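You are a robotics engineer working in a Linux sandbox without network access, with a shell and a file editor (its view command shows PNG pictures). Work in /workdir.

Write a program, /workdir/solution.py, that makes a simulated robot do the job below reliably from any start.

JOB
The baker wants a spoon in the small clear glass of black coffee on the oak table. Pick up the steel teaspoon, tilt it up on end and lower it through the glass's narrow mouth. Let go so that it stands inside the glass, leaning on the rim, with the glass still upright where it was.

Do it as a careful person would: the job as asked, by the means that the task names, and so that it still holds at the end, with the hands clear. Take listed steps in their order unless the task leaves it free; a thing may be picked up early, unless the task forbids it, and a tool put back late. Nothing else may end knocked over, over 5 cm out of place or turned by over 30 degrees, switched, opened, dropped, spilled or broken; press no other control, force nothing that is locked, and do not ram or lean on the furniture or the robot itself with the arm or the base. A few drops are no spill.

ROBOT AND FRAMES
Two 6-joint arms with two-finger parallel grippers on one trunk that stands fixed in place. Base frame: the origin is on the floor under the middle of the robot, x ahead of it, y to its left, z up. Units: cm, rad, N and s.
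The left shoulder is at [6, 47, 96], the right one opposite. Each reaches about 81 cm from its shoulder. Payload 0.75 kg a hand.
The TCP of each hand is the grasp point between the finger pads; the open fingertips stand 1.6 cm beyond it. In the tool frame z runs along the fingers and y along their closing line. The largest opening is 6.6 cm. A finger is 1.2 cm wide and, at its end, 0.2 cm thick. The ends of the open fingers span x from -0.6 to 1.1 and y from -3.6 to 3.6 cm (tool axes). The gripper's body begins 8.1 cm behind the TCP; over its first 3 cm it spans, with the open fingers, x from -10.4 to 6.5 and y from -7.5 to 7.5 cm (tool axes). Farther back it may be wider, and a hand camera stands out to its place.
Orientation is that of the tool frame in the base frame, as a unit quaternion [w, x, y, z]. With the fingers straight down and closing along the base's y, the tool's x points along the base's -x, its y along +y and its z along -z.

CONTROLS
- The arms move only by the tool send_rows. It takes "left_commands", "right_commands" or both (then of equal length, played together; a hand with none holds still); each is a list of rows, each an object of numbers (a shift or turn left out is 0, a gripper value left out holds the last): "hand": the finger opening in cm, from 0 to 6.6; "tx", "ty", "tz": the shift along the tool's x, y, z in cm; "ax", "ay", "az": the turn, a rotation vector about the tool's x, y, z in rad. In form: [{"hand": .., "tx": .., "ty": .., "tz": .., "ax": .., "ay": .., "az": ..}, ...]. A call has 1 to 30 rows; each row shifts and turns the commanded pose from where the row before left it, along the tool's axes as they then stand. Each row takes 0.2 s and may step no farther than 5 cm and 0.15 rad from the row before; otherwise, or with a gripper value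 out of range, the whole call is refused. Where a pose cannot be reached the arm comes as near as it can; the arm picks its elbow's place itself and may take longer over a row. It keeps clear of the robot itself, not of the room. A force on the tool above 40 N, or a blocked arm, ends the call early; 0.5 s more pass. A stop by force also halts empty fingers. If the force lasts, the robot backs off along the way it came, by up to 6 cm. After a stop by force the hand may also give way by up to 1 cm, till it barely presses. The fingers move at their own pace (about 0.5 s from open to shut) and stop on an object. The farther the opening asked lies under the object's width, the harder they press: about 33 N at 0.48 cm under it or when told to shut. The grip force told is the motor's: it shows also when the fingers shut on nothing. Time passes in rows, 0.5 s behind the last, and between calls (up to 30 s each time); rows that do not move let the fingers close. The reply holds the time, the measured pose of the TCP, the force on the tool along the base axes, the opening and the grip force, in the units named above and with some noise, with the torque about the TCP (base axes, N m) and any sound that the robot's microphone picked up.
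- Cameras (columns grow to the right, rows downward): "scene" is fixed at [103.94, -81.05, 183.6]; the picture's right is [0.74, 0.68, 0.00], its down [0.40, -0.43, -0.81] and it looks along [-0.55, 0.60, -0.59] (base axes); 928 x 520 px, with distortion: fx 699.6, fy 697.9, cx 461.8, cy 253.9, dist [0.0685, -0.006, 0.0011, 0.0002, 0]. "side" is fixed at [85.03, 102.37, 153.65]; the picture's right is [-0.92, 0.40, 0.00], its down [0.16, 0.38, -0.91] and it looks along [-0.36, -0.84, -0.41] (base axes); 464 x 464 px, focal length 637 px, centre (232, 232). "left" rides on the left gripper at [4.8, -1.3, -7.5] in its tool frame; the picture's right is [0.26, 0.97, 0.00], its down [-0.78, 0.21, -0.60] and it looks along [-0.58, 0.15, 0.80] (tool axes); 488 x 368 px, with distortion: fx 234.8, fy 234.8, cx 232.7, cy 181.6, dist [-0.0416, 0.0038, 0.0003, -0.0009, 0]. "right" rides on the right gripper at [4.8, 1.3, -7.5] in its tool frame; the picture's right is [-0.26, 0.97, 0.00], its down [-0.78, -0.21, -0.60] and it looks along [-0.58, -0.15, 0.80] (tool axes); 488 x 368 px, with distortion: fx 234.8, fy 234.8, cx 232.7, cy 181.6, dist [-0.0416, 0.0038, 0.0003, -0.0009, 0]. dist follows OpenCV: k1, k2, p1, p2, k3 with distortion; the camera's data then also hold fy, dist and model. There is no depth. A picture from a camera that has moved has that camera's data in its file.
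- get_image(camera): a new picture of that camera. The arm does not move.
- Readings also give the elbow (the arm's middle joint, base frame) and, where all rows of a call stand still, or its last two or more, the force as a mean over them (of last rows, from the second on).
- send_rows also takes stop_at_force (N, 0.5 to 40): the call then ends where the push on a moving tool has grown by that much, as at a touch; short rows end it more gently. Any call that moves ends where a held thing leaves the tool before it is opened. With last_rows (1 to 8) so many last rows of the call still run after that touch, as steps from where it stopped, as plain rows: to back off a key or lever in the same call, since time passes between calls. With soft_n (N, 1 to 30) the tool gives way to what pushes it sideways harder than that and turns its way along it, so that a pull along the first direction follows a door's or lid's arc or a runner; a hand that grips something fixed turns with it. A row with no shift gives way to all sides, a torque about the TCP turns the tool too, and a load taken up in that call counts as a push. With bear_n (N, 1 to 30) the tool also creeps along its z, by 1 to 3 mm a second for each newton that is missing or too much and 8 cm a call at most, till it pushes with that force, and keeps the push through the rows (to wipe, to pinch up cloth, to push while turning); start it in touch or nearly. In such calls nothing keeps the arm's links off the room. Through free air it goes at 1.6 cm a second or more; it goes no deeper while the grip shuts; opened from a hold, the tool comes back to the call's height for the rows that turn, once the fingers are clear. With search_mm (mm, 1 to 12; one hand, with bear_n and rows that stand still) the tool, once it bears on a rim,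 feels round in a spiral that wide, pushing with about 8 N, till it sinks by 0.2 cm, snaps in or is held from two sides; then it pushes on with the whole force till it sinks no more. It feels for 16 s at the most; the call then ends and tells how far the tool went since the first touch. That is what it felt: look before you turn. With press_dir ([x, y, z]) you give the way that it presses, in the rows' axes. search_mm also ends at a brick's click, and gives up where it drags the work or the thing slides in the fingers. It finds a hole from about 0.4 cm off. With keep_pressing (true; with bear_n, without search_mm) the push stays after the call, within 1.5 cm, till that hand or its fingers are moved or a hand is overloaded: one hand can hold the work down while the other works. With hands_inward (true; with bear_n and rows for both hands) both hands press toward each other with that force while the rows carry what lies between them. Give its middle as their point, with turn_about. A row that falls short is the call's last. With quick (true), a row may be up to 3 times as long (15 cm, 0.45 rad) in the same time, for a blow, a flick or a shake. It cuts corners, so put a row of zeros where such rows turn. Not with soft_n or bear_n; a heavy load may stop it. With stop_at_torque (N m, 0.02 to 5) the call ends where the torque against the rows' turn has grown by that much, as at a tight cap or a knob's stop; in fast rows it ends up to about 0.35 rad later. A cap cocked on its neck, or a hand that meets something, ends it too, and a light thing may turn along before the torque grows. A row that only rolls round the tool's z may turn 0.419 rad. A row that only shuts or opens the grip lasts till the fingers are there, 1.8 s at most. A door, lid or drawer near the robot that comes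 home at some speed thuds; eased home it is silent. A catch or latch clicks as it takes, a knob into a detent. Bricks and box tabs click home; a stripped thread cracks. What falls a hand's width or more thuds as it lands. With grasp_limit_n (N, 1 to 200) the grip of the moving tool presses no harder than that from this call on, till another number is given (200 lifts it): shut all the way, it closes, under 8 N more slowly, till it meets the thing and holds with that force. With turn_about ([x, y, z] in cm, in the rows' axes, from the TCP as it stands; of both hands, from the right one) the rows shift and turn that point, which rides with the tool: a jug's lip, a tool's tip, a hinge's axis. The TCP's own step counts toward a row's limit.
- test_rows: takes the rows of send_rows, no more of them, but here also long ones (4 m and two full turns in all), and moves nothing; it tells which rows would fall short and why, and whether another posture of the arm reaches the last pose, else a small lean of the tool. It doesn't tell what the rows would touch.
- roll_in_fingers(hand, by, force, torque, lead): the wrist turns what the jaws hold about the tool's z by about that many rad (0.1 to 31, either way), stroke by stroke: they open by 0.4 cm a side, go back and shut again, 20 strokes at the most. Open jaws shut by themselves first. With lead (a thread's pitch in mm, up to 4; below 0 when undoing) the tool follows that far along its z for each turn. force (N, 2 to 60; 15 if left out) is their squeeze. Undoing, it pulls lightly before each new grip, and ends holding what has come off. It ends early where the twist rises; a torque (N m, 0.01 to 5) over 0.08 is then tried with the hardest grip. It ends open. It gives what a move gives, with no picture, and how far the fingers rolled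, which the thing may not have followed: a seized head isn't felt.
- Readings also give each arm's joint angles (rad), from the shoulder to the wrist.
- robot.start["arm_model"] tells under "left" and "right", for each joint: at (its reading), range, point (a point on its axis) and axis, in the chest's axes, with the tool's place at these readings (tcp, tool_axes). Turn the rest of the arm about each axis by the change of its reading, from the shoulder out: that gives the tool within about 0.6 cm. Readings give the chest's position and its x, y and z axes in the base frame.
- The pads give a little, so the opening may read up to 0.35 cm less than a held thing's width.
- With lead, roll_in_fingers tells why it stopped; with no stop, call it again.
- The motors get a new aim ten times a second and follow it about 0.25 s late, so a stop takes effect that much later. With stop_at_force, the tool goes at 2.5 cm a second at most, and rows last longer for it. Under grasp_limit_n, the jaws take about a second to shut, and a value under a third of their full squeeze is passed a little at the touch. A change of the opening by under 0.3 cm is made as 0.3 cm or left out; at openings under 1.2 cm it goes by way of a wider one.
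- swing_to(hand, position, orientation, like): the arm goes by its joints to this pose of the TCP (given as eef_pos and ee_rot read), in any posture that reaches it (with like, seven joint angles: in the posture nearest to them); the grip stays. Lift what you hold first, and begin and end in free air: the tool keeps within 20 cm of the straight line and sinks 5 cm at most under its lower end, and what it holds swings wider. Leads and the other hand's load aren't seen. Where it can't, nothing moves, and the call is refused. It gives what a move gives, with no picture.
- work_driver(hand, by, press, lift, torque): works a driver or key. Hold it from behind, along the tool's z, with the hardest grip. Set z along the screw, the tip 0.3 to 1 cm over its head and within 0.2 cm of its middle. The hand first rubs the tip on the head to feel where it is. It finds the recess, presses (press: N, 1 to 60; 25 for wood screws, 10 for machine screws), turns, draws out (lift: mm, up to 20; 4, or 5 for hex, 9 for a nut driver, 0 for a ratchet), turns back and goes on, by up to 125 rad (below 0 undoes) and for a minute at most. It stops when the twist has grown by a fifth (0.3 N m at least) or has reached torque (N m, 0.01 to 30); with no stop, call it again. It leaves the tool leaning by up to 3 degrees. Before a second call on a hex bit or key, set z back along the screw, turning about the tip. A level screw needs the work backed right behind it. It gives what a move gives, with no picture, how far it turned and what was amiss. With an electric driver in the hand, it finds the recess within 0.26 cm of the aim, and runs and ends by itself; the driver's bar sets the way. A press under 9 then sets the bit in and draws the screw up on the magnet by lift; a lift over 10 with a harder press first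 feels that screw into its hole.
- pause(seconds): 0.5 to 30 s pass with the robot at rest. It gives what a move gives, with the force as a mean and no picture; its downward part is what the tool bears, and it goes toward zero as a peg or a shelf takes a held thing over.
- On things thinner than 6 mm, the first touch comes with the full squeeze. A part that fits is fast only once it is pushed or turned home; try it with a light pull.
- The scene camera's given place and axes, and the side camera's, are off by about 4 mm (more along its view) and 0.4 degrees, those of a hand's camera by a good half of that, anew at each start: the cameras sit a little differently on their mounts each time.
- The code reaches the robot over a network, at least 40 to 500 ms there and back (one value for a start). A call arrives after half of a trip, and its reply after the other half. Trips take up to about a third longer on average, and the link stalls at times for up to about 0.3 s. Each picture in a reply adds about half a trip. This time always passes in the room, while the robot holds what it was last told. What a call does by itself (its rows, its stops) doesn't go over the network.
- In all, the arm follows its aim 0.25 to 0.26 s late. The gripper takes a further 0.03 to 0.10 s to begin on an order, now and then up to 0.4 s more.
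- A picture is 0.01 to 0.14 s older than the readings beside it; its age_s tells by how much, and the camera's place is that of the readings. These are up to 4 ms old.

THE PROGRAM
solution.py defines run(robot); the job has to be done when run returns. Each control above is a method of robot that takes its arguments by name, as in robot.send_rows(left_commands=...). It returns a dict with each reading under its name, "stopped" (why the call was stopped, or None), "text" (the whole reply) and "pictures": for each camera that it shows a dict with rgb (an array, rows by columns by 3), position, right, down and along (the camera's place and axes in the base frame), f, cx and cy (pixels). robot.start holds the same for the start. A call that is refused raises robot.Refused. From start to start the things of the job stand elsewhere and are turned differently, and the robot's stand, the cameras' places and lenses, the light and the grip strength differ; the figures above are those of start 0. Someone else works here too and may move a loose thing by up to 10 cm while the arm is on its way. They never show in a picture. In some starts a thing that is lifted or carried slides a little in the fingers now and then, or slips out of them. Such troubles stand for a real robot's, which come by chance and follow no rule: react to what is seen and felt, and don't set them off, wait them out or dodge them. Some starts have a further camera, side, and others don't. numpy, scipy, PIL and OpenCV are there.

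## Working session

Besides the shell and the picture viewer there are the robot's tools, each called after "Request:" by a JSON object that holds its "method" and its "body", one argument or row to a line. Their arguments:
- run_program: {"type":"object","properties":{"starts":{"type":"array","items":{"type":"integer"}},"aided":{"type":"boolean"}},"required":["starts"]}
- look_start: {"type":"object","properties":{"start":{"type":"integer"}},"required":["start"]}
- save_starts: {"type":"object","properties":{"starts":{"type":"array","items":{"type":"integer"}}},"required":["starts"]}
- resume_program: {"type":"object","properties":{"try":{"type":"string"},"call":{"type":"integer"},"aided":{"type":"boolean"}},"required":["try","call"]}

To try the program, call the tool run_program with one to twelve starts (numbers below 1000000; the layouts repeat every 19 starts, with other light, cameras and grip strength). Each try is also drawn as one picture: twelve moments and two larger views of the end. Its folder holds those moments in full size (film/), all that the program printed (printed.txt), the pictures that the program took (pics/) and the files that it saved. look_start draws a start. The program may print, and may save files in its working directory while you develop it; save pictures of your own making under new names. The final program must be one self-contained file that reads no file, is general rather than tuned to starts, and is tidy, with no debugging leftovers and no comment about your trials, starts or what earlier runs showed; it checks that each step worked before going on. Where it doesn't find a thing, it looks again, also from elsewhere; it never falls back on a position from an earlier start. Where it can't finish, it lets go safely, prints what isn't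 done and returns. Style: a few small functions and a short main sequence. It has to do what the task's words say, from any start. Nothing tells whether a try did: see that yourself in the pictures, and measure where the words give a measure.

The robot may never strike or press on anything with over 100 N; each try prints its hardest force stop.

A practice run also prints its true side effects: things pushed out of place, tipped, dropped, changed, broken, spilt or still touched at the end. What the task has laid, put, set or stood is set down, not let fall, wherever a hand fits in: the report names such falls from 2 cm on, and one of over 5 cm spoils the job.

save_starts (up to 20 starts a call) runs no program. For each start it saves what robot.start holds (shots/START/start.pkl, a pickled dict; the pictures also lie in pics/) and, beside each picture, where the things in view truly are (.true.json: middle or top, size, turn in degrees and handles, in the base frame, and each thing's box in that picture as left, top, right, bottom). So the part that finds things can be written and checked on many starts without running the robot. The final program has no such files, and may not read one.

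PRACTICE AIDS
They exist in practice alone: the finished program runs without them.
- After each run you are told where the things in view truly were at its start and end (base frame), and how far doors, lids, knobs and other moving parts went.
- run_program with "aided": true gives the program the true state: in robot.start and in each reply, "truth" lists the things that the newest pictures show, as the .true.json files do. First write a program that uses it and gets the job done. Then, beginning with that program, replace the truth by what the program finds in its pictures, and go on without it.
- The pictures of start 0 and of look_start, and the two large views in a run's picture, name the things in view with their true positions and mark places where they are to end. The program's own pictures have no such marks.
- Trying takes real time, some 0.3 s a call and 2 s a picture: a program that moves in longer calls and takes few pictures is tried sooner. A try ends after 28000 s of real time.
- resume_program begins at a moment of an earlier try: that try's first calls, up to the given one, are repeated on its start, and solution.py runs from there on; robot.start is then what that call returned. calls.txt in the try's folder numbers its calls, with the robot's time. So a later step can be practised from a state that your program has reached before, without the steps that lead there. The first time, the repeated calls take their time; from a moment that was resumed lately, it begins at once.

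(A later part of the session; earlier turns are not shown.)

```bash
cd /workdir; wc -l dev/parts/*; cat dev/parts/1_shapes.py dev/parts/2_seeing.py
```

```text
  130 dev/parts/1_shapes.py
  226 dev/parts/2_seeing.py
  129 dev/parts/3_moving.py
   90 dev/parts/4_planning.py
  222 dev/parts/5_job.py
  797 total
"""Stand the teaspoon, bowl down, in the glass of coffee.

The nearer arm pinches the handle, first sliding the spoon closer if it lies too far off for that.
It turns the spoon on end and lowers it into the glass, while the other hand's camera watches.
Lengths are in cm. Places are those on a chart of the table's top, begun from the scene camera.
The hands' cameras are tied to it by the wood's grain, which also tells where the hands truly are.
"""
import copy
import itertools
from collections import namedtuple

import cv2
import numpy as np
from scipy.optimize import least_squares
from scipy.spatial import cKDTree
from scipy.spatial.transform import Rotation

TABLE, CLEAR = 90.0, 12.0               # the top's height; the height over it at which hands travel
GLASS_HEIGHT, GLASS_RADIUS, GLASS_FLOOR = 8.5, 3.3, 0.5
HOVER = GLASS_HEIGHT + 2.5              # how far over its last place the spoon is lined up
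GRIP_AT, NECK_AT = -2.8, 1.0            # along the spoon, from its middle toward the bowl
FINGERTIP = np.array([0.5, 0.0, 1.6])   # in the tool frame
OPEN, AJAR, STRADDLE, LOOSE = 6.6, 4.0, 2.0, 0.65               # finger openings
PLAY = np.array([.002, .017, 0, .007, .003, .004, .003])        # by how much each joint trails its command
X, Y, UP = np.eye(3)
DEG = np.pi / 180

Pose = namedtuple("Pose", "p R")


class Setback(Exception):
    """A step did not work out."""


# ---------------------------------------------------------------- shapes

def unit(v):
    return v / np.linalg.norm(v)


def rot(vector):
    return Rotation.from_rotvec(vector).as_matrix()


def turn(R0, R1):
    """Rotation vector from R0 to R1, in R0's axes."""
    return Rotation.from_matrix(R0.T @ R1).as_rotvec()


def triad(a, b):
    """Axes with x along a and y toward b."""
    z = unit(np.cross(a, b))
    return np.column_stack([unit(a), np.cross(z, unit(a)), z])


def heading(v):
    return np.arctan2(v[1], v[0])


def place(pose, points):
    return pose.p + points @ pose.R.T


def compose(a, b):
    return Pose(place(a, b.p), a.R @ b.R)


def relative(a, b):
    return Pose((b.p - a.p) @ a.R, a.R.T @ b.R)


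def shifted(pose, by):
    return Pose(pose.p + by, pose.R)


def block(xs, ys, zs):
    return np.array(list(itertools.product(xs, ys, zs)), float)


def circle(radius, z, count=24):
    a = np.arange(count) * 2 * np.pi / count
    return np.column_stack([radius * np.cos(a), radius * np.sin(a), np.full(count, z)])


def spoon_shape():
    """Convex pieces of the spoon as it lies on z = 0, with its bowl toward +x."""
    sections = [  # x, height of the edges, half width, depth under the edges
        (-7.0, .25, .15, .15), (-6.7, .22, .36, .16), (-5.7, .18, .40, .18), (-4.5, .33, .39, .18),
        (-3.3, .56, .36, .18), (-1.3, .95, .29, .18), (0.7, 1.27, .22, .18), (1.9, 1.40, .19, .20),
        (2.6, 1.30, .30, .25), (3.1, 1.20, .90, .60), (3.9, 1.10, 1.32, .95), (4.8, 1.00, 1.43, 1.0),
        (5.7, .93, 1.22, .80), (6.5, .87, .75, .45), (7.0, .83, .15, .10)]
    a = np.linspace(0, np.pi, 5)
    ribs = [np.column_stack([np.full(5, x), w * np.cos(a), h - d * np.sin(a)]) for x, h, w, d in sections]
    return [np.vstack([r0, (r0 + r1) / 2, r1]) for r0, r1 in zip(ribs, ribs[1:])]


def hand_shape(gap):
    """Convex pieces of a gripper in its tool frame: two fingers, their rail, the cameras, the wrist."""
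    g = gap / 2
    tip, root = block((-.1, 1.1), (g, g + .2), (1.6,)), block((-1.5, 2.0), (g + .45, g + 3), (-4.5,))
    finger = np.vstack([tip + (root - tip) * t for t in np.linspace(0, 1, 5)])
    return [finger, finger * (1, -1, 1),
            block(np.linspace(-3.5, 3.5, 3), np.linspace(-7.5, 7.5, 6), (-8.1, -11.5)),
            block(np.linspace(-10.4, 6.5, 7), (-2.5, 0, 2.5), (-8.1, -11, -14)),
            block((-4, 0, 4), (-4, 0, 4), (-14, -18, -22))]


SPOON = spoon_shape()
SPOON_POINTS = np.vstack(SPOON)[::4]
SPOON_TIP, SPOON_GRIP = np.array([7.0, 0, 0.8]), np.array([GRIP_AT, 0, 0.6])
COFFEE = np.vstack([circle(2.25, 0.2), circle(2.8, 5.5)])

FLIPPED = Pose(1.5 * UP, rot(4 * DEG * Y) @ rot(np.pi * X))     # the spoon lying with its bowl's back up

# What is looked for: its outline, the rating by which its pixels stand out, how far it is apt to be
# shifted along its axes and turned about them round the pivot, and the least contrast that it shows.
Kind = namedtuple("Kind", "name shape rating spread pivot least")
GLASS = Kind("glass", [COFFEE], "dark", np.array([.8, .8, 0, 0, 0, 0]), np.zeros(3), 0.25)
LYING = Kind("spoon", SPOON, "odd", np.array([.5, .4, 0, 0, 0, .05]), 2 * X, 0.24)
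HELD = Kind("held spoon", SPOON[4:], "new", np.array([.6, .1, .1, .3, .12, .05]), SPOON_GRIP, 0.2)
STANDING = Kind("standing spoon", SPOON[:6], "new", np.array([.2, .2, .2, .3, .04, .08]), SPOON_TIP, 0.15)


def off_glass(points, glass):
    """Least distance of the points from the glass."""
    d = points - glass
    return np.hypot(np.maximum(np.hypot(d[:, 0], d[:, 1]) - GLASS_RADIUS, 0),
                    np.maximum(d[:, 2] - GLASS_HEIGHT, 0)).min()


# ---------------------------------------------------------------- seeing

class View:
    """A picture, its camera, and the pieces of hands that may hide things in it."""

    def __init__(self, picture):
        self.rgb = picture["rgb"].astype(np.float32)
        axes = np.column_stack([picture["right"], picture["down"], picture["along"]])
        self.pose = Pose(np.array(picture["position"], float), Rotation.from_matrix(axes).as_matrix())
        self.f = np.array([picture["f"], picture.get("fy", picture["f"])])
        self.centre = np.array([picture["cx"], picture["cy"]])
        self.dist = np.array(picture.get("dist", np.zeros(5)), float)
        self.grade()
        self.open, self.new = np.ones_like(self.wood), None

    def grade(self):
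        """Rate each pixel: is it wood, how unlike the wood round it is it, how much darker?"""
        red, _, blue = cv2.split(cv2.GaussianBlur(self.rgb, (0, 0), 1))
        self.warmth = (red - blue) / max(np.percentile(red - blue, 95), 40)
        self.wood = ((red - blue > 0.25 * red) & (self.warmth > 0.35)).astype(np.float32)
        weight = self.wood[..., None]
        usual = (self.rgb * weight).sum((0, 1)) / (weight.sum() + 1)
        total, share = (cv2.GaussianBlur(image, (0, 0), 14) for image in (self.rgb * weight, self.wood))
        around = (total + 0.02 * usual) / (share[..., None] + 0.02)
        pale = 1 - (self.rgb[..., 0] - self.rgb[..., 2]) / np.maximum(around[..., 0] - around[..., 2], 5)
        shade = np.log((around[..., 1] + 8) / (self.rgb[..., 1] + 8))
        self.odd = np.clip(np.clip(pale, 0, 1) + 0.6 * np.abs(shade) - 0.12, 0, 1).astype(np.float32)
        self.dark = np.clip(shade / 1.2, 0, 1).astype(np.float32)

    def compare(self, earlier):
        """Rate each pixel by how far it differs from all earlier views that show it, changes of the light apart."""
        now, *before = (np.log(cv2.GaussianBlur(view.rgb, (0, 0), 0.6) + 25) for view in (self, *earlier))
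        self.new = np.ones_like(self.wood)
        for view, then in zip(earlier, before):
            change = np.clip(128 + 100 * (now - then), 0, 255).astype(np.uint8)
            differs = cv2.absdiff(change, cv2.medianBlur(change, 51)).max(2) / np.float32(20)
            self.new = np.minimum(self.new, differs + 1 - view.open)

    def moved(self, change):
        other = copy.copy(self)
        other.pose = Pose(self.pose.p + change[:3], rot(change[3:]) @ self.pose.R)
        return other

    def pixels(self, points):
        q = (points - self.pose.p) @ self.pose.R
        x, y = (np.clip(q[..., i] / np.maximum(q[..., 2], 1e-3), -2, 2) for i in (0, 1))
        k1, k2, p1, p2, k3 = self.dist
        r = x * x + y * y
        g = 1 + r * (k1 + r * (k2 + r * k3))
        return self.centre + self.f * np.stack([x * g + 2 * p1 * x * y + p2 * (r + 2 * x * x),
                                                y * g + 2 * p2 * x * y + p1 * (r + 2 * y * y)], -1)

    def rays(self, pixels):
        flat = cv2.undistortPoints(((pixels - self.centre) / self.f).reshape(-1, 1, 2), np.eye(3), self.dist)
        return np.column_stack([flat[:, 0], np.ones(len(flat))]) @ self.pose.R.T

    def on_table(self, pixels):
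        rays = self.rays(pixels)
        return self.pose.p + rays * (TABLE - self.pose.p[2]) / rays[:, 2:]

    def sample(self, image, points, beyond=0.0):
        return cv2.remap(image, self.pixels(points).astype(np.float32), None, cv2.INTER_LINEAR, borderValue=beyond)

    def silhouette(self, pieces, corner=0, zoom=1, size=None):
        mask = np.zeros(self.wood.shape if size is None else size[::-1], np.uint8)
        for piece in pieces:
            hull = cv2.convexHull(np.round((self.pixels(piece) - corner) * zoom * 8).astype(np.int32))
            cv2.fillConvexPoly(mask, hull, 1, cv2.LINE_8, 3)
        return mask

    def behind(self, pieces):
        """This view, less what the pieces hide."""
        other = copy.copy(self)
        ahead = [piece for piece in pieces if ((piece - self.pose.p) @ self.pose.R[:, 2]).min() > 1]
        other.open = self.open * (1 - cv2.dilate(self.silhouette(ahead), np.ones((5, 5))))
        return other

    def grain(self, grid):
        """The wood's grain seen from above, and where it is seen well."""
        sight = self.pose.p - grid
        seen = self.sample(cv2.erode(self.wood, np.ones((5, 5))), grid) > 0.99
        seen = (seen & (sight[..., 2] > 0.3 * np.linalg.norm(sight, axis=-1))).astype(np.float32)
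        light = np.log(self.sample(self.rgb[..., 1].copy(), grid) + 5) * seen
        fine, coarse = (cv2.GaussianBlur(light, (0, 0), s) / (cv2.GaussianBlur(seen, (0, 0), s) + 1e-4) for s in (1, 6))
        return (fine - coarse) * seen, seen


class Chart:
    """The table's top from above, as far as the arms reach: its grain and its edges."""
    STEP = 0.2
    GRID = np.dstack(np.meshgrid(np.arange(10, 100, STEP), np.arange(-60, 60, STEP), TABLE))

    def __init__(self, view):
        self.grain, self.seen = view.grain(self.GRID)
        bare = (view.sample(view.wood * view.warmth, self.GRID) > 0.55).astype(np.uint8)
        bare = cv2.morphologyEx(bare, cv2.MORPH_OPEN, np.ones((17, 17)))
        top = max(cv2.findContours(bare, cv2.RETR_EXTERNAL, cv2.CHAIN_APPROX_SIMPLE)[0], key=cv2.contourArea)
        corners = self.GRID[tuple(cv2.approxPolyDP(cv2.convexHull(top), 5, True)[:, 0, ::-1].T)]
        self.middle, self.edges = corners.mean(0), []
        for a, b in zip(corners, np.roll(corners, -1, 0)):
            outward = unit(np.cross(b - a, UP))
            in_picture = view.sample(view.open, np.linspace(a, b, 5)[None] + 2 * outward).mean() > 0.5
            self.edges.append((a if in_picture and np.linalg.norm(b - a) > 10 else a + 12 * outward, outward))

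    def inside(self, points):
        """How far the points lie inside the edges; the top is taken to go on a little past the picture."""
        return min(((corner - points) @ outward).min() for corner, outward in self.edges)

    def add(self, view):
        """Fill in grain that no view has shown so far."""
        grain, seen = view.grain(self.GRID)
        fresh = (seen > self.seen) & (np.linalg.norm(self.GRID - view.pose.p, axis=-1) < 40)
        self.grain[fresh], self.seen[fresh] = grain[fresh], 1

    def match(self, view, reach, half):
        """Pixels of a view, and the places that have the same grain."""
        (grain, seen), pixels, places = view.grain(self.GRID), [], []
        both = cv2.blur(seen * self.seen, (2 * half + 1,) * 2)
        edge = reach + half
        for i, j in edge + 6 * np.argwhere(both[edge:-edge:6, edge:-edge:6] > 0.8):
            patch, area = (np.s_[i - n:i + n + 1, j - n:j + n + 1] for n in (half, edge))
            alike = cv2.matchTemplate(self.grain[area], grain[patch], cv2.TM_CCOEFF_NORMED)
            _, best, _, (a, b) = cv2.minMaxLoc(alike)
            if best > 0.5 and 0 < min(a, b) and max(a, b) < 2 * reach:
                fine = [(v[0] - v[2]) / (2 * (v[0] + v[2] - 2 * v[1]) - 1e-9)
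                        for v in (alike[b, a - 1:a + 2], alike[b - 1:b + 2, a])]
                pixels.append(view.pixels(self.GRID[i, j]))
                places.append(self.GRID[i, j] + self.STEP * np.array([a - reach + fine[0], b - reach + fine[1], 0]))
        return np.array(pixels), np.array(places)

    def tie(self, view):
        """The view with its camera moved so that it agrees with the chart, or None."""
        def misfit(c):
            return np.r_[(view.moved(c).on_table(pixels) - places)[:, :2].ravel() / 0.1, c[:3] / 2, c[3:] / 0.2]

        change = np.zeros(6)
        for reach, half in ((25, 14), (7, 12), (3, 10), (3, 10)):
            pixels, places = self.match(view.moved(change), reach, half)
            if len(pixels) < 12:
                note("   tie failed", reach, len(pixels))
                return None
            for loss in ("soft_l1", "cauchy"):
                change = least_squares(misfit, change, loss=loss).x
        note("   tie", len(pixels), np.median(np.abs(misfit(change))), change[:3], change[3:] / DEG)
        plausible = np.linalg.norm(change[:3]) < 4 and np.linalg.norm(change[3:]) < 12 * DEG
        return view.moved(change) if plausible and len(pixels) >= 30 and np.median(np.abs(misfit(change))) < 0.6 else None


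def probes(view, shape, pose, band, count=150):
    """Points in a thing's frame that are seen just inside and just outside its outline; None if it is hidden."""
    pieces = [place(pose, piece) for piece in shape]
    points = np.vstack(pieces)
    if view.sample(view.open, points[None]).mean() < 0.5:
        return None
    pixels, depth = view.pixels(points), (points - view.pose.p) @ view.pose.R[:, 2]
    zoom = 25 * max(np.median(depth), 5) / view.f[0]
    pad = (25 * band + 5) / zoom
    corner = pixels.min(0) - pad
    mask = view.silhouette(pieces, corner, zoom, ((pixels.max(0) + pad - corner) * zoom).astype(int))
    sides = []
    for side in (mask, 1 - mask):
        near = np.argwhere((side > 0) & (cv2.distanceTransform(side, cv2.DIST_L2, 3) < 25 * band))[:, ::-1]
        near = corner + near[np.random.default_rng(0).integers(len(near), size=count)] / zoom
        found = view.pose.p + view.rays(near) * depth[cKDTree(pixels).query(near)[1], None]
        sides.append((found[view.sample(view.open, found[None])[0] > 0.9] - pose.p) @ pose.R)
    return sides if min(map(len, sides)) > 0.4 * count else None


def contrast(view, kind, sides, places, turns):
    """For each of many poses: how much higher the rating is inside the outline than outside."""
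    inside, outside = (view.sample(getattr(view, kind.rating), places[:, None] + s @ turns.transpose(0, 2, 1)).mean(1)
                       for s in sides)
    return inside - outside


def fit(views, kind, start):
    """The pose near the given one whose outline suits the views best, and its mean contrast."""
    random, pose, best, width = np.random.default_rng(0), start, np.zeros(6), np.ones(6)
    for band in (0.9, 0.6, 0.4):
        seen = [(view, sides) for view in views if (sides := probes(view, kind.shape, pose, band))]
        if not seen:
            return pose, 0.0
        for _ in range(4):
            draws = best + width * random.normal(size=(300, 6)) * (np.arange(300) > 0)[:, None]
            turns = start.R @ rot((draws * kind.spread)[:, 3:])
            places = place(start, kind.pivot + (draws * kind.spread)[:, :3]) - turns @ kind.pivot
            scores = np.mean([contrast(view, kind, sides, places, turns) for view, sides in seen], 0)
            order = np.argsort(0.002 * (draws ** 2).sum(1) - scores)
            best, width = draws[order[0]], 0.4 * width + 0.6 * draws[order[:15]].std(0)
        pose, width = Pose(places[order[0]], turns[order[0]]), np.maximum(width, 0.25)
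    return pose, scores[order[0]]


def spots(view, kind, height, inner, outer):
    """Places on the table over which a round patch stands out from what is round it."""
    grid = Chart.GRID[::2, ::2]
    radius = 2 * Chart.STEP * np.hypot(*np.mgrid[-20:21, -20:21])
    disc, ring = radius < inner, (radius > outer) & (radius < outer + 1)
    rating = view.sample(getattr(view, kind.rating), grid + height * UP, 1.0)
    standing_out = cv2.filter2D(rating, -1, disc / disc.sum() - ring / ring.sum())
    among_wood = cv2.filter2D(view.sample(view.wood, grid + height * UP), -1, ring / ring.sum()) > 0.5
    peaks = (standing_out == cv2.dilate(standing_out, np.ones((7, 7)))) & (standing_out > 0.1) & among_wood
    return grid[peaks][np.argsort(-standing_out[peaks])[:8]]


def best_fit(views, kind, starts):
    return max((fit(views, kind, start) for start in starts), key=lambda found: found[1], default=(None, 0.0))


def guesses(view, kind):
    """Poses in which the glass or the lying spoon may be; a spoon is tried every way round from its bowl, either side up."""
    if kind is GLASS:
        return [Pose(spot, np.eye(3)) for spot in spots(view, kind, 4, 2.3, 5.5)]
    found, jitter = [], np.random.default_rng(0).uniform(-1, 1, (150, 3)) * (0.5, 0.5, 0.27)
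    for bowl in spots(view, kind, 0.8, 1.2, 2.6):
        tried = []
        for R in rot(np.arange(0, 2 * np.pi, 0.5)[:, None] * UP):
            if sides := probes(view, SPOON, Pose(bowl - 4.8 * R[:, 0], R), 0.8, 80):
                turns = rot(jitter[:, 2:] * UP) @ R
                places = bowl + jitter * (1, 1, 0) - 4.8 * turns[:, :, 0]
                scores = contrast(view, kind, sides, places, turns)
                tried.append((scores.max(), Pose(places[scores.argmax()], turns[scores.argmax()])))
        found += [pose for _, pose in sorted(tried, key=lambda t: -t[0])[:1]]
    return found + [compose(pose, FLIPPED) for pose in found]
```

```bash
cd /workdir; cat dev/parts/3_moving.py dev/parts/4_planning.py
```

```text
# ---------------------------------------------------------------- moving

class Arm:
    """One arm: its kinematics, its readings, how far the hand truly lies from them, and its load."""

    def __init__(self, robot, side):
        self.robot, self.side, self.reply = robot, side, robot.start
        model = robot.start["arm_model"][side]
        shoulder, elbow, wrist = np.array(model["point"])[[1, 3, 5]]
        self.shoulder = shoulder + robot.start["chest position"]
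        self.upper, self.fore, self.hand = np.linalg.norm(np.diff([shoulder, elbow, wrist, model["tcp"]], axis=0), axis=1)
        self.crook = np.arctan2((elbow - shoulder) @ np.cross(model["axis"][1], UP), (elbow - shoulder)[2]) - model["at"][1]
        self.sense, self.limits = np.sign(model["axis"][0][2]), np.array(model["range"])
        self.offset, self.twist, self.lag = np.zeros(3), np.eye(3), np.zeros(7)
        self.mount = relative(self.pose, View(robot.start["pictures"][side]).pose)
        self.home, self.load = self.q, None

    @property
    def gap(self):
        return self.reply[self.side + "_finger_gap"]

    @property
    def pose(self):
        R = Rotation.from_quat(self.reply[self.side + "_ee_rot"], scalar_first=True).as_matrix()
        return Pose(self.reply[self.side + "_eef_pos"] + self.offset, self.twist @ R)

    @property
    def q(self):
        return self.inverse(self.pose)

    def correct(self, camera):
        """Take the hand to be where its camera is found to be."""
        R = camera.R @ self.mount.R.T
        self.offset, self.twist = self.offset + camera.p - R @ self.mount.p - self.pose.p, R @ self.pose.R.T @ self.twist

    def forward(self, q):
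        waist = rot(self.sense * q[0] * UP)
        upper, fore = waist @ rot((q[1] + self.crook) * Y), waist @ rot((q[1] + q[3]) * Y)
        R = fore @ Rotation.from_euler("ZYZ", [self.sense * q[4], q[5], self.sense * q[6]]).as_matrix()
        p = self.shoulder + self.upper * upper[:, 2] + self.fore * fore[:, 2] + self.hand * R[:, 2]
        return Pose(p + self.offset, self.twist @ R)

    def wrist(self, pose):
        """From the shoulder to the wrist."""
        return pose.p - self.offset - self.hand * pose.R[:, 2] @ self.twist - self.shoulder

    def inverse(self, pose):
        wrist = self.wrist(pose)
        a, b, d = self.upper, self.fore, min(np.linalg.norm(wrist), self.upper + self.fore - 0.1)
        upper = np.arccos(unit(wrist)[2]) - np.arccos((a * a + d * d - b * b) / (2 * a * d))
        fore = upper + np.arccos((d * d - a * a - b * b) / (2 * a * b))
        W = (self.twist @ rot(heading(wrist) * UP) @ rot(fore * Y)).T @ pose.R
        return np.array([self.sense * heading(wrist), upper - self.crook, 0, fore - upper + self.crook,
                         self.sense * heading(W[:, 2]), np.arccos(np.clip(W[2, 2], -1, 1)),
                         self.sense * np.arctan2(W[2, 1], -W[2, 0])])

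    def reaches(self, pose, spare=1.5):
        """Is the pose within reach and within the joints' limits, with something to spare?"""
        if not 20 < np.linalg.norm(self.wrist(pose)) < self.upper + self.fore - spare:
            return False
        q = self.inverse(pose)
        return q[5] > 0.3 and np.delete(np.minimum(q - self.limits[:, 0], self.limits[:, 1] - q), 2).min() > 0.08 * spare

    def points(self, pose, gap=OPEN):
        """Points on the hand and on what it holds."""
        return place(pose, np.vstack(hand_shape(gap) + ([place(self.load, SPOON_POINTS)] if self.load else [])))

    def raised(self, q, height):
        """The posture with all of the hand and its load at least so high over the table, by the shoulder alone."""
        for _ in range(4):
            pose = self.forward(q)
            lack = max(TABLE + height - self.points(pose, self.gap)[:, 2].min(), 0)
            q = q - np.eye(7)[1] * lack / np.linalg.norm(pose.p - self.shoulder)
        return q

    def send(self, rows, **options):
        for i in range(0, len(rows), 30):
            self.reply = self.robot.send_rows(**{self.side + "_commands": rows[i:i + 30]}, **options)
            note("     ", self.side, self.reply["time_s"], self.pose.p, self.gap, self.reply[self.side + "_ft_force"], self.reply["stopped"] or "")
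            if self.load and self.gap < 0.05:
                self.load = None
                raise Setback("the spoon slipped out of the fingers")
            if self.reply["stopped"]:
                raise Setback(f"the {self.side} arm was stopped: {self.reply['stopped']}")

    def follow(self, path, step=2.5, **options):
        """Send the hand through poses, in rows of at most this step."""
        rows = []
        for a, b in zip([self.pose] + path, path):
            w = turn(a.R, b.R)
            n = int(max(np.linalg.norm(b.p - a.p) / step, np.linalg.norm(w) / 0.12)) + 1
            for i in range(n):
                values = np.r_[(b.p - a.p) @ a.R @ rot(w * i / n), w] / n
                rows.append(dict(zip(("tx", "ty", "tz", "ax", "ay", "az"), values.tolist())))
            self.lag = np.clip(self.lag + self.inverse(b) - self.inverse(a), -PLAY, PLAY)
        self.send(rows, **options)

    def move(self, goal, within=0.25, step=2.5):
        """Go straight to a pose, taking up the joints' play first, and make good what is left undone."""
        for _ in range(4):
            if np.linalg.norm(goal.p - self.pose.p) < within and np.linalg.norm(turn(self.pose.R, goal.R)) < 2 * DEG:
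                return
            q = self.inverse(goal)
            lead = np.clip(self.lag + 6 * (q - self.q), -PLAY, PLAY) - self.lag
            note("      to", goal.p)
            self.follow([self.forward(self.q + lead), self.forward(q + lead)], step)
        if np.linalg.norm(goal.p - self.pose.p) > within + 1:
            raise Setback(f"the {self.side} hand did not get where it was sent")

    def travel(self, q):
        """Go to a posture by the joints, keeping above the things on the table."""
        q = self.raised(q, CLEAR)
        if np.abs(q - self.q).max() > 0.05:
            note("   travel", self.side, q)
            self.follow([self.forward(self.raised(self.q + (q - self.q) * t, CLEAR)) for t in np.linspace(0, 1, 13)], 3.5)
            self.move(self.forward(q), 1.0)

    def lift(self):
        """Rise to the height of travel."""
        self.move(self.forward(self.raised(self.q, CLEAR)), 1.0)

    def grip(self, gap):
        self.send([{"hand": gap}])

    def press(self, path=None):
        """Follow a path, or stay, with the fingertips bearing lightly on the table."""
        self.follow(path or [self.pose] * 5, 1.0, bear_n=3, press_dir=(-UP @ self.pose.R).tolist())


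# ---------------------------------------------------------------- planning

Hold = namedtuple("Hold", "along lean tilt skew side")


def astride(spoon, hold):
    """The tool's pose with its fingertips on the table either side of the handle.

    It points toward the bowl by lean and sideways by tilt; side 1 has the camera over the handle's end."""
    R = (rot((heading(spoon.R[:, 0]) + hold.skew * DEG) * UP) @ rot(hold.tilt * DEG * X) @ rot(-hold.lean * DEG * Y)
         @ np.diag([-hold.side, hold.side, -1]))
    p = place(spoon, hold.along * X) - R @ FINGERTIP
    p[2] = TABLE - (np.vstack(hand_shape(LOOSE)[:2]) @ R[2]).min()
    return Pose(p, R)


def fits(arm, pose, glass, spare=1.5):
    """Can the hand come down to this pose, clear of the glass and with its body clear of the table?"""
    return (arm.reaches(pose, spare) and arm.reaches(shifted(pose, 3 * UP), spare)
            and off_glass(arm.points(pose, STRADDLE), glass) > spare
            and place(pose, np.vstack(hand_shape(OPEN)[2:]))[:, 2].min() > TABLE + 2)


def plan_entry(arm, held, glass, spare):
    """The tool's pose with the held spoon just over the glass's floor, leaning away from the hand, or None."""
    tip, grip, plans = place(held, SPOON_TIP), place(held, SPOON_GRIP), []
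    for lean, aside in itertools.product(range(-6, 25, 4), (0, 12, -12, 24, -24, 36, -36)):
        ahead = rot((heading(glass - arm.shoulder) + aside * DEG) * UP)[:, 0]
        R = triad(-UP - np.tan(lean * DEG) * ahead, ahead) @ triad(tip - grip, UP).T
        pose = Pose(glass + (GLASS_FLOOR + 0.4) * UP - 0.04 * lean * ahead - R @ tip, R)
        ends, hand = (pose, shifted(pose, HOVER * UP)), place(pose, np.vstack(hand_shape(AJAR)))
        if all(arm.reaches(end, spare) for end in ends) and hand[:, 2].min() > TABLE + 2:
            low, high = map(arm.inverse, ends)
            crowding = max(1.2 - off_glass(hand, glass), 0)
            if crowding < 1.2 - 0.3 * spare:
                cost = abs(lean - 12) / 8 + 2 * crowding + 0.4 / min(low[5], high[5]) + np.linalg.norm(turn(arm.pose.R, R))
                plans.append((cost, pose))
    return min(plans, key=lambda plan: plan[0])[1] if plans else None


def plan_pinch(arm, spoon, glass, spare=1.5):
    """A level hold on the handle's edges from which the spoon can be stood in the glass, or None."""
    for skew, lean in itertools.product((0, 9, -9), (12, 7, 17, 2, 22)):
        hold = Hold(GRIP_AT, lean, 0, skew, 1)
        pose = astride(spoon, hold)
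        if fits(arm, pose, glass, spare) and plan_entry(arm, relative(pose, spoon), glass, 2.0):
            return hold
    return None


def slide_path(arm, spoon, goal, hold, lean, glass):
    """The tool's poses on a slide that ends level, with this lean; None unless all keeps off the glass and in reach."""
    path, room = [], min(off_glass(place(spoon, SPOON_POINTS), glass), 2)
    for t in np.linspace(0, 1, 7)[1:]:
        lying = Pose(spoon.p + (goal.p - spoon.p) * t, spoon.R @ rot(turn(spoon.R, goal.R) * t))
        path.append(astride(lying, hold._replace(lean=hold.lean + (lean - hold.lean) * t, tilt=hold.tilt * (1 - t))))
        if not fits(arm, path[-1], glass, 1.0) or off_glass(place(lying, SPOON_POINTS), glass) < room:
            return None
    return path if np.abs(np.diff([arm.inverse(pose) for pose in path], axis=0)).max() < 1 else None


def plan_slide(arm, spoon, glass, chart):
    """How to straddle the handle where it stands off the table, and a short slide to a place where it can be pinched."""
    angles, steps = np.arange(-45, 46, 5), np.arange(-24, 25, 2)
    along = NECK_AT if spoon.R[2, 2] > 0 else GRIP_AT
    holds = (Hold(along, lean, tilt, 0, side) for lean, tilt, side in itertools.product(angles, angles, (1, -1)))
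    holds = sorted(holds, key=lambda hold: hold.lean ** 2 + 2 * hold.tilt ** 2 - 100 * hold.side)
    holds = list(itertools.islice((hold for hold in holds if fits(arm, astride(spoon, hold), glass)), 8))
    moves = sorted(block(steps, steps, np.arange(-120, 121, 30)), key=lambda m: np.hypot(m[0], m[1]) + abs(m[2]) / 15)
    for spare, (dx, dy, spin) in itertools.product((3.5, 2.2), moves if holds else ()):
        goal = Pose(spoon.p + (dx, dy, 0), rot(spin * DEG * UP) @ spoon.R)
        points = place(goal, block((-7, 0, 7), (0,), (0,)))
        if chart.inside(points) > spare and off_glass(points, glass) > 2 * spare and plan_pinch(arm, goal, glass, spare):
            for lean, hold in itertools.product((0, 12, 24, 36), holds):
                if path := slide_path(arm, spoon, goal, hold, lean, glass):
                    return hold, path
    raise Setback("the spoon lies where no hand can take it")


def plan_view(arm, target, downs):
    """A posture in which the hand's camera sees the target, past the fingers and so steeply down, or None."""
    sight = arm.mount.R @ (0, -0.3, 1)
    for distance, down, aside in itertools.product((30, 34, 38, 44), downs, (0, 15, -15)):
        look = rot((heading(target - arm.shoulder) + aside * DEG) * UP) @ rot(down * DEG * Y) @ X
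        R = triad(look, -UP) @ triad(sight, X).T
        if arm.reaches(pose := Pose(target - distance * look - R @ arm.mount.p, R)):
            return arm.inverse(pose)
    return None
```

```bash
cd /workdir; cat dev/parts/5_job.py; cat dev/shim.py dev/mk.sh dev/ed.py dev/lg.sh dev/show.py
```

```text
# ---------------------------------------------------------------- the job

class Job:
    def __init__(self, robot):
        self.robot = robot
        self.chart = Chart(View(robot.start["pictures"]["scene"]))
        self.arm, self.watcher = Arm(robot, "left"), Arm(robot, "right")
        self.glass, self.spoon = self.chart.middle, None
        self.pinch = self.held = None   # the hand's pose at the pick-up, and the spoon's in it
        self.backdrops = []             # views of the glass while it was empty

    def view(self, arm=None):
        """A new view from the scene camera, or from a hand, whose pose it corrects."""
        camera = arm.side if arm else "scene"
        view = View(self.robot.get_image(camera=camera)["pictures"][camera])
        if arm:
            view.pose = compose(arm.pose, arm.mount)
            if tied := self.chart.tie(view):
                view = tied
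                arm.correct(view.pose)
                self.chart.add(view)
        note_view(self, camera, view)
        return view.behind([place(a.pose, piece) for a in (self.arm, self.watcher)
                            for piece in hand_shape(a.gap)[:2 if a is arm else None]])

    def find(self, kind, scout, spots, hidden_by=()):
        """Look for the glass or the lying spoon with a hand aimed at one spot after another (None: as it is)."""
        views, shoulders = [], np.array([self.arm.shoulder, self.watcher.shoulder])
        for spot in spots:
            if spot is not None:
                if (posture := plan_view(scout, spot, (70, 55, 40))) is None:
                    continue
                scout.travel(posture)
            views += [view.behind(hidden_by) for view in (self.view(scout), self.view())]
            starts = [pose for view in views[-2:] for pose in guesses(view, kind)
                      if self.chart.inside(pose.p) > -10 and np.linalg.norm(pose.p - shoulders, axis=1).min() < 82]
            pose, score = best_fit(views, kind, starts)
            note("find", kind.name, pose and pose.p, pose and heading(pose.R[:, 0]) / DEG, pose and pose.R[2, 2], score, len(starts))
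            if score > kind.least:
                return pose
        raise Setback(f"the {kind.name} was not found")

    def find_glass(self):
        """Find the glass, and set the other hand to watch it."""
        self.glass = self.find(GLASS, self.watcher, [None, self.glass, *(self.glass + circle(14, 0, 6))]).p
        if (posture := plan_view(self.watcher, self.glass + 10 * UP, (36, 30, 24))) is not None:
            self.watcher.travel(posture)

    def find_spoon(self):
        """Find the spoon on the table, and give the work to the arm nearer to it."""
        around = np.append(self.arm.pose.p[:2], TABLE)
        if self.chart.inside(around) < 0:
            around = self.glass + 15 * unit((self.arm.shoulder - self.glass) * (1, 1, 0))
        self.spoon = self.find(LYING, self.arm, [around, *(around + circle(14, 0, 6))], [self.glass + COFFEE])
        if np.linalg.norm(self.spoon.p - self.watcher.shoulder) < np.linalg.norm(self.spoon.p - self.arm.shoulder) - 3:
            self.arm, self.watcher = self.watcher, self.arm
            self.watcher.travel(self.watcher.home)

    def track(self, kind, near, views):
        pose, score = fit(views, kind, near)
        note("  track", kind.name, pose.p - near.p, turn(near.R, pose.R) / DEG, score)
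        if score < kind.least:
            raise Setback(f"the {kind.name} is not where it was")
        return pose

    def check_glass(self):
        """Make sure that the glass has stayed. Gives the views of it, with what is new in them marked."""
        views = [self.view(), self.view(self.watcher)]
        self.glass = self.track(GLASS, Pose(self.glass, np.eye(3)), views).p
        for view, earlier in zip(views, zip(*self.backdrops)):
            view.compare(earlier)
        return views

    def straddle(self, hold):
        """Bring the fingertips down on the table either side of the handle, looking twice on the way."""
        arm = self.arm
        note("straddle", np.array(hold))
        arm.travel(arm.inverse(shifted(astride(self.spoon, hold), 3 * UP)))
        for gap, height in ((AJAR, 3.5), (STRADDLE, 1.0)):
            self.check_glass()
            self.spoon = self.track(LYING, self.spoon, [self.view(arm).behind([self.glass + COFFEE])])
            goal = astride(self.spoon, hold)
            if not fits(arm, goal, self.glass, 0.3):
                raise Setback("the hand cannot come down on the spoon as planned")
            arm.grip(gap)
            arm.move(shifted(goal, height * UP), 0.15 + 0.1 * height)
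        arm.move(shifted(goal, 0.3 * UP), 0.4)
        arm.press()
        note("down", arm.pose.p - goal.p, turn(goal.R, arm.pose.R) / DEG)

    def slide_closer(self):
        hold, path = plan_slide(self.arm, self.spoon, self.glass, self.chart)
        note("slide to", path[-1].p, turn(astride(self.spoon, hold).R, path[-1].R) / DEG)
        self.straddle(hold)
        self.arm.grip(LOOSE)
        self.arm.press(path)

    def pick_up(self, hold):
        arm = self.arm
        self.straddle(hold)
        arm.grip(0.0)
        note("pinched", arm.gap)
        if not 0.05 < arm.gap < 1.2:
            raise Setback("the fingers did not close on the handle")
        held = relative(arm.pose, self.spoon)
        arm.load = self.held = shifted(held, -place(held, SPOON_GRIP)[1] * Y)
        self.pinch = arm.pose

    def put_down(self):
        """Lay the spoon back where it was picked up."""
        self.draw_back()
        self.arm.travel(self.arm.inverse(self.pinch))
        self.arm.move(shifted(self.pinch, UP), 0.5, 1.2)
        self.arm.press()
        self.arm.load = None

    def entry(self):
        pose = plan_entry(self.arm, self.arm.load, self.glass, 0.6)
        if pose is None:
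            self.put_down()
            raise Setback("the spoon cannot be stood in the glass as it is held")
        return pose

    def sight_load(self):
        """See how the spoon truly sits in the fingers, whichever way it has rolled."""
        arm = self.arm
        own = self.view(arm)
        views, was = self.check_glass(), compose(arm.pose, self.held)
        rolls = rot(np.arange(4)[:, None] * np.pi / 2 * unit(SPOON_TIP - SPOON_GRIP))
        spoon, score = best_fit(views, HELD, [compose(was, Pose(SPOON_GRIP - R @ SPOON_GRIP, R)) for R in rolls])
        note("load", score, "tip", place(spoon, SPOON_TIP), "by", place(spoon, SPOON_TIP) - place(was, SPOON_TIP), turn(was.R, spoon.R) / DEG)
        note_state(self, views + [own], was, spoon)
        if score < HELD.least:
            self.put_down()
            raise Setback("the held spoon was not seen over the glass")
        arm.load = relative(arm.pose, spoon)

    def line_up(self, entry, height):
        """Hold the spoon over the middle of the mouth; gives the hand's pose at the end of the way down."""
        arm = self.arm
        for _ in range(4):
            arm.move(shifted(entry, height * UP))
            self.sight_load()
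            entry = self.entry()
            if np.linalg.norm(turn(arm.pose.R, entry.R)) < 9 * DEG:
                tip = place(arm.load, SPOON_TIP)
                entry = Pose(place(entry, tip) - arm.pose.R @ tip, arm.pose.R)
                if np.linalg.norm((entry.p - arm.pose.p)[:2]) < 0.7:
                    return entry
        raise Setback("the spoon did not line up with the glass")

    def stand_in_glass(self):
        arm = self.arm
        self.backdrops = [self.check_glass()]
        arm.travel(arm.raised(arm.inverse(shifted(self.entry(), HOVER * UP)), HOVER + 7))
        self.view(arm)
        self.backdrops.append(self.check_glass())
        entry = self.line_up(self.entry(), HOVER)
        entry = self.line_up(entry, GLASS_HEIGHT + 0.7)
        note("entry", entry.p)
        for height in (6.0, 3.0, 1.0, 0.0):
            arm.move(shifted(entry, height * UP), 0.35, 1.2)
        self.view()
        arm.load = None
        arm.grip(AJAR)
        arm.follow([shifted(arm.pose, UP - 6 * arm.pose.R[:, 2])])

    def spoon_stands(self):
        """Is there a handle leaning on the rim that was not there while the glass was empty?"""
        if self.arm.load or not self.backdrops:
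            return False
        self.arm.travel(self.arm.home)
        lean = rot(61 * DEG * Y)
        starts = [Pose(self.glass + 6.45 * UP - 1.4 * R[:, 0] - R @ lean @ (0, 0, 0.7), R @ lean)
                  for R in rot(np.arange(0, 360, 20)[:, None] * DEG * UP)]
        views = self.check_glass()
        pose, score = best_fit(views, STANDING, starts)
        note("standing", heading(pose.R[:, 0]) / DEG, score)
        note_state(self, views, None, pose)
        return score > STANDING.least

    def draw_back(self):
        """Take the hand up from the table or the glass: straight up with the spoon, else with open fingers."""
        arm = self.arm
        if arm.load:
            lack = TABLE + CLEAR - arm.points(arm.pose)[:, 2].min()
            if off_glass(arm.points(arm.pose), self.glass) < 2.5:
                arm.move(shifted(arm.pose, max(lack - 2, 0) * UP), 1.0)
        elif arm.gap < STRADDLE - 0.3:
            arm.grip(STRADDLE)
        arm.lift()
        if not arm.load and arm.gap < OPEN - 0.3:
            arm.grip(OPEN)

    def advance(self):
        """Look how things stand and take the next step; true once the spoon is seen standing in the glass."""
        self.draw_back()
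        self.find_glass()
        if self.arm.load:
            self.stand_in_glass()
        elif self.spoon_stands():
            return True
        else:
            self.backdrops = []
            self.find_spoon()
            if hold := plan_pinch(self.arm, self.spoon, self.glass):
                self.pick_up(hold)
            else:
                self.slide_closer()
        return False


def run(robot):
    job = Job(robot)
    for _ in range(12):
        try:
            if job.advance():
                print("The spoon stands in the glass.")
                break
        except Setback as why:
            print("SETBACK", why)
    job.watcher.travel(job.watcher.home)


# ---- development shim
import pickle as _pickle
np.set_printoptions(precision=2, suppress=True, linewidth=200)
_STATES = []; _TRUTH = {}; _LOG = []; _VIEWS = []
def note(*a):
    _LOG.append(' '.join(str(round(float(x), 2) if isinstance(x, (float, np.floating)) else x) for x in a))
_print = print
def print(*a):
    _print(*a); note('PRINT', *a)
def note_view(job, camera, view):
    _VIEWS.append(dict(camera=camera, n=view.number, pose=tuple(view.pose), truth=dict(_TRUTH), glass=job.glass,
                       arms={a.side: (tuple(a.pose), a.gap, a.load and tuple(a.load)) for a in (job.arm, job.watcher)}))
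    note('   view', camera, view.number)
def note_state(job, views, was, spoon):
    _STATES.append(dict(views=[v.number for v in views], backdrops=[[v.number for v in b] for b in job.backdrops], was=was and tuple(was), spoon=spoon and tuple(spoon),
                        tool=tuple(job.arm.pose), gap=job.arm.gap, glass=job.glass, truth=dict(_TRUTH)))
class _Spy:
    def __init__(s, robot): s.r = robot; s.start = robot.start; s.Refused = robot.Refused; s.last = {}
    def __getattr__(s, name):
        def call(**k):
            r = getattr(s.r, name)(**k)
            if name == 'get_image':
                for t in r.get('truth') or []:
                    _TRUTH[t['name']] = t
                    key = (t.get('centre'), t.get('yaw'), t.get('tilt'))
                    if t['name'] in ('teaspoon', 'coffee glass') and s.last.get(t['name']) != key:
                        note('   TRUTH', t['name'], *key, t['foot_top_z']); s.last[t['name']] = key
            return r
        return call
_run, _init, _PICS = run, View.__init__, []
def _view_init(self, picture):
    _init(self, picture); self.number = len(_PICS); _PICS.append(picture)
View.__init__ = _view_init
def run(robot):
    try:
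        _run(_Spy(robot))
    finally:
        _pickle.dump(dict(pics=_PICS, views=_VIEWS, states=_STATES), open('data.pkl', 'wb'))
        open('log.txt', 'w').write('\n'.join(_LOG))
cat /workdir/dev/parts/*.py > /workdir/dev/main.py; cat /workdir/dev/main.py /workdir/dev/shim.py > /workdir/solution.py
def sub(f,a,b):
    p=f'/workdir/dev/parts/{f}.py'; s=open(p).read(); assert s.count(a)==1,(f,s.count(a),a); open(p,'w').write(s.replace(a,b))
grep -vE "^ +(view|to |left|right|tie [0-9]|travel)|track glass" /workdir/runs/$1/log.txt | sed -E 's/ +/ /g; s/np.int64//g; s/\[ /[/g; s/ \]/]/g' | cut -c1-170
# show.py RUN COLS SCALE n n n ... : views by number, with hand silhouettes
import pickle,sys,numpy as np,cv2
from PIL import Image
sys.path.insert(0,'/workdir')
import solution as S
def load(run):
    D=pickle.load(open(f'/workdir/runs/{run}/data.pkl','rb')); D['by']={v['n']:v for v in D['views']}; return D
def view(D,n):
    v=D['by'][n]; V=S.View(D['pics'][n]); V.pose=S.Pose(*v['pose'])
    return V.behind([S.place(S.Pose(*a[0]),p) for side,a in v['arms'].items() for p in S.hand_shape(a[1])[:2 if side==v['camera'] else None]])
if __name__=='__main__':
    cols,sc=int(sys.argv[1]),float(sys.argv[2]); t=[]
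    for a in sys.argv[3:]:
        if '_' in a: D=load(a); continue
        V=view(D,int(a)); im=V.rgb.astype(np.uint8).copy()
        cv2.drawContours(im,cv2.findContours((V.open<.5).astype(np.uint8),cv2.RETR_LIST,cv2.CHAIN_APPROX_NONE)[0],-1,(0,255,255),1)
        k=min(488*sc/im.shape[1],368*sc/im.shape[0]); im=cv2.resize(im,None,fx=k,fy=k,interpolation=cv2.INTER_AREA)
        c=np.zeros((int(368*sc)+1,int(488*sc)+1,3),np.uint8); c[:im.shape[0],:im.shape[1]]=im; cv2.putText(c,a,(3,16),0,.6,(255,255,0)); t.append(c)
    t+=[t[0]*0]*(-len(t)%cols)
    Image.fromarray(np.vstack([np.hstack(t[i:i+cols]) for i in range(0,len(t),cols)])).save('/tmp/a.png')
```

```bash
cd /workdir; sh dev/lg.sh 009_start8 | head -60; python dev/show.py 3 1 009_start8 22 23 24 25 26 27
```

```text
 TRUTH teaspoon [57.6, 12.7, 90.7] 134.0 0 [90.0, 91.4]
 TRUTH coffee glass [44.9, 0.5, 94.3] 106.0 0 [90.0, 98.5]
find glass [43.82 0.98 90.] 0.0 1.0 0.51 5
find spoon [56.19 13.7 91.47] 135.52 -1.0 0.43 24
slide to [46.81 15.49 91.6] [-1.73 -25.72 30.59]
straddle [-2.8 -25. 5. 0. 1.]
 track spoon [0.22 -0.11 0.02] [-0. -0. 1.22] 0.35
 TRUTH teaspoon [59.7, 4.7, 90.7] 137.0 13 [89.7, 91.8]
 track spoon [0.37 0.42 -0.] [0. -0. 2.75] 0.01
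PRINT SETBACK the spoon is not where it was
find glass [43.77 0.99 90.] 0.0 1.0 0.53 13
find spoon [43.59 32.8 91.49] -141.94 -1.0 0.26 22
straddle [-2.8 12. 0. 0. 1.]
 track spoon [-0.77 0.63 -0.] [0. -0. -8.53] 0.12
PRINT SETBACK the spoon is not where it was
find glass [43.76 1. 90.] 0.0 1.0 0.53 11
find spoon [58.6 5.34 90.] 138.76 1.0 0.34 22
slide to [50.93 17.71 91.6] [34.88 27.41 84.22]
straddle [1. -40. -5. 0. -1.]
 track spoon [0. 0. 0.] [0. 0. 0.] 0.0
PRINT SETBACK the spoon is not where it was
find glass [43.77 1.01 90.] 0.0 1.0 0.53 14
find spoon [58.49 5.47 90.] 138.03 1.0 0.32 22
slide to [46.34 17.94 91.6] [9.16 34.19 29.05]
straddle [1. -35. 0. 0. -1.]
 track spoon [0. 0. 0.] [0. 0. 0.] 0.0
PRINT SETBACK the spoon is not where it was
find glass [43.72 1.01 90.] 0.0 1.0 0.51 15
find spoon [58.75 5.2 90.] 138.16 1.0 0.3 20
slide to [44.26 17.3 91.6] [-9.16 34.19 -29.05]
straddle [1. -35. 0. 0. -1.]
 track spoon [0. 0. 0.] [0. 0. 0.] 0.0
PRINT SETBACK the spoon is not where it was
find glass [43.73 0.99 90.] 0.0 1.0 0.51 15
find spoon [58.39 5.49 90.] 138.21 1.0 0.3 24
slide to [46.23 17.97 91.6] [9.16 34.19 29.05]
straddle [1. -35. 0. 0. -1.]
 track spoon [0. 0. 0.] [0. 0. 0.] 0.0
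PRINT SETBACK the spoon is not where it was
find glass [43.74 1.01 90.] 0.0 1.0 0.52 15
find spoon [58.7 5.21 90.] 138.23 1.0 0.32 26
slide to [44.21 17.31 91.6] [-9.16 34.19 -29.05]
straddle [1. -35. 0. 0. -1.]
 track spoon [0. 0. 0.] [0. 0. 0.] 0.0
PRINT SETBACK the spoon is not where it was
find glass [43.74 1. 90.] 0.0 1.0 0.51 15
find spoon [58.79 5.17 90.] 138.5 1.0 0.32 22
slide to [44.3 17.27 91.6] [-9.16 34.19 -29.05]
straddle [1. -35. 0. 0. -1.]
 track spoon [0. 0. 0.] [0. 0. 0.] 0.0
PRINT SETBACK the spoon is not where it was
find glass [43.74 1.01 90.] 0.0 1.0 0.51 15
find spoon [58.78 5.22 90.] 138.29 1.0 0.3 20
slide to [44.29 17.32 91.6] [-9.16 34.19 -29.05]
straddle [1. -35. 0. 0. -1.]
 track spoon [0. 0. 0.] [0. 0. 0.] 0.0
PRINT SETBACK the spoon is not where it was
find glass [43.75 1.01 90.] 0.0 1.0 0.51 15
find spoon [58.5 5.44 90.] 138.11 1.0 0.3 24
slide to [44.01 15.55 91.6] [-9.16 34.19 -29.05]
```

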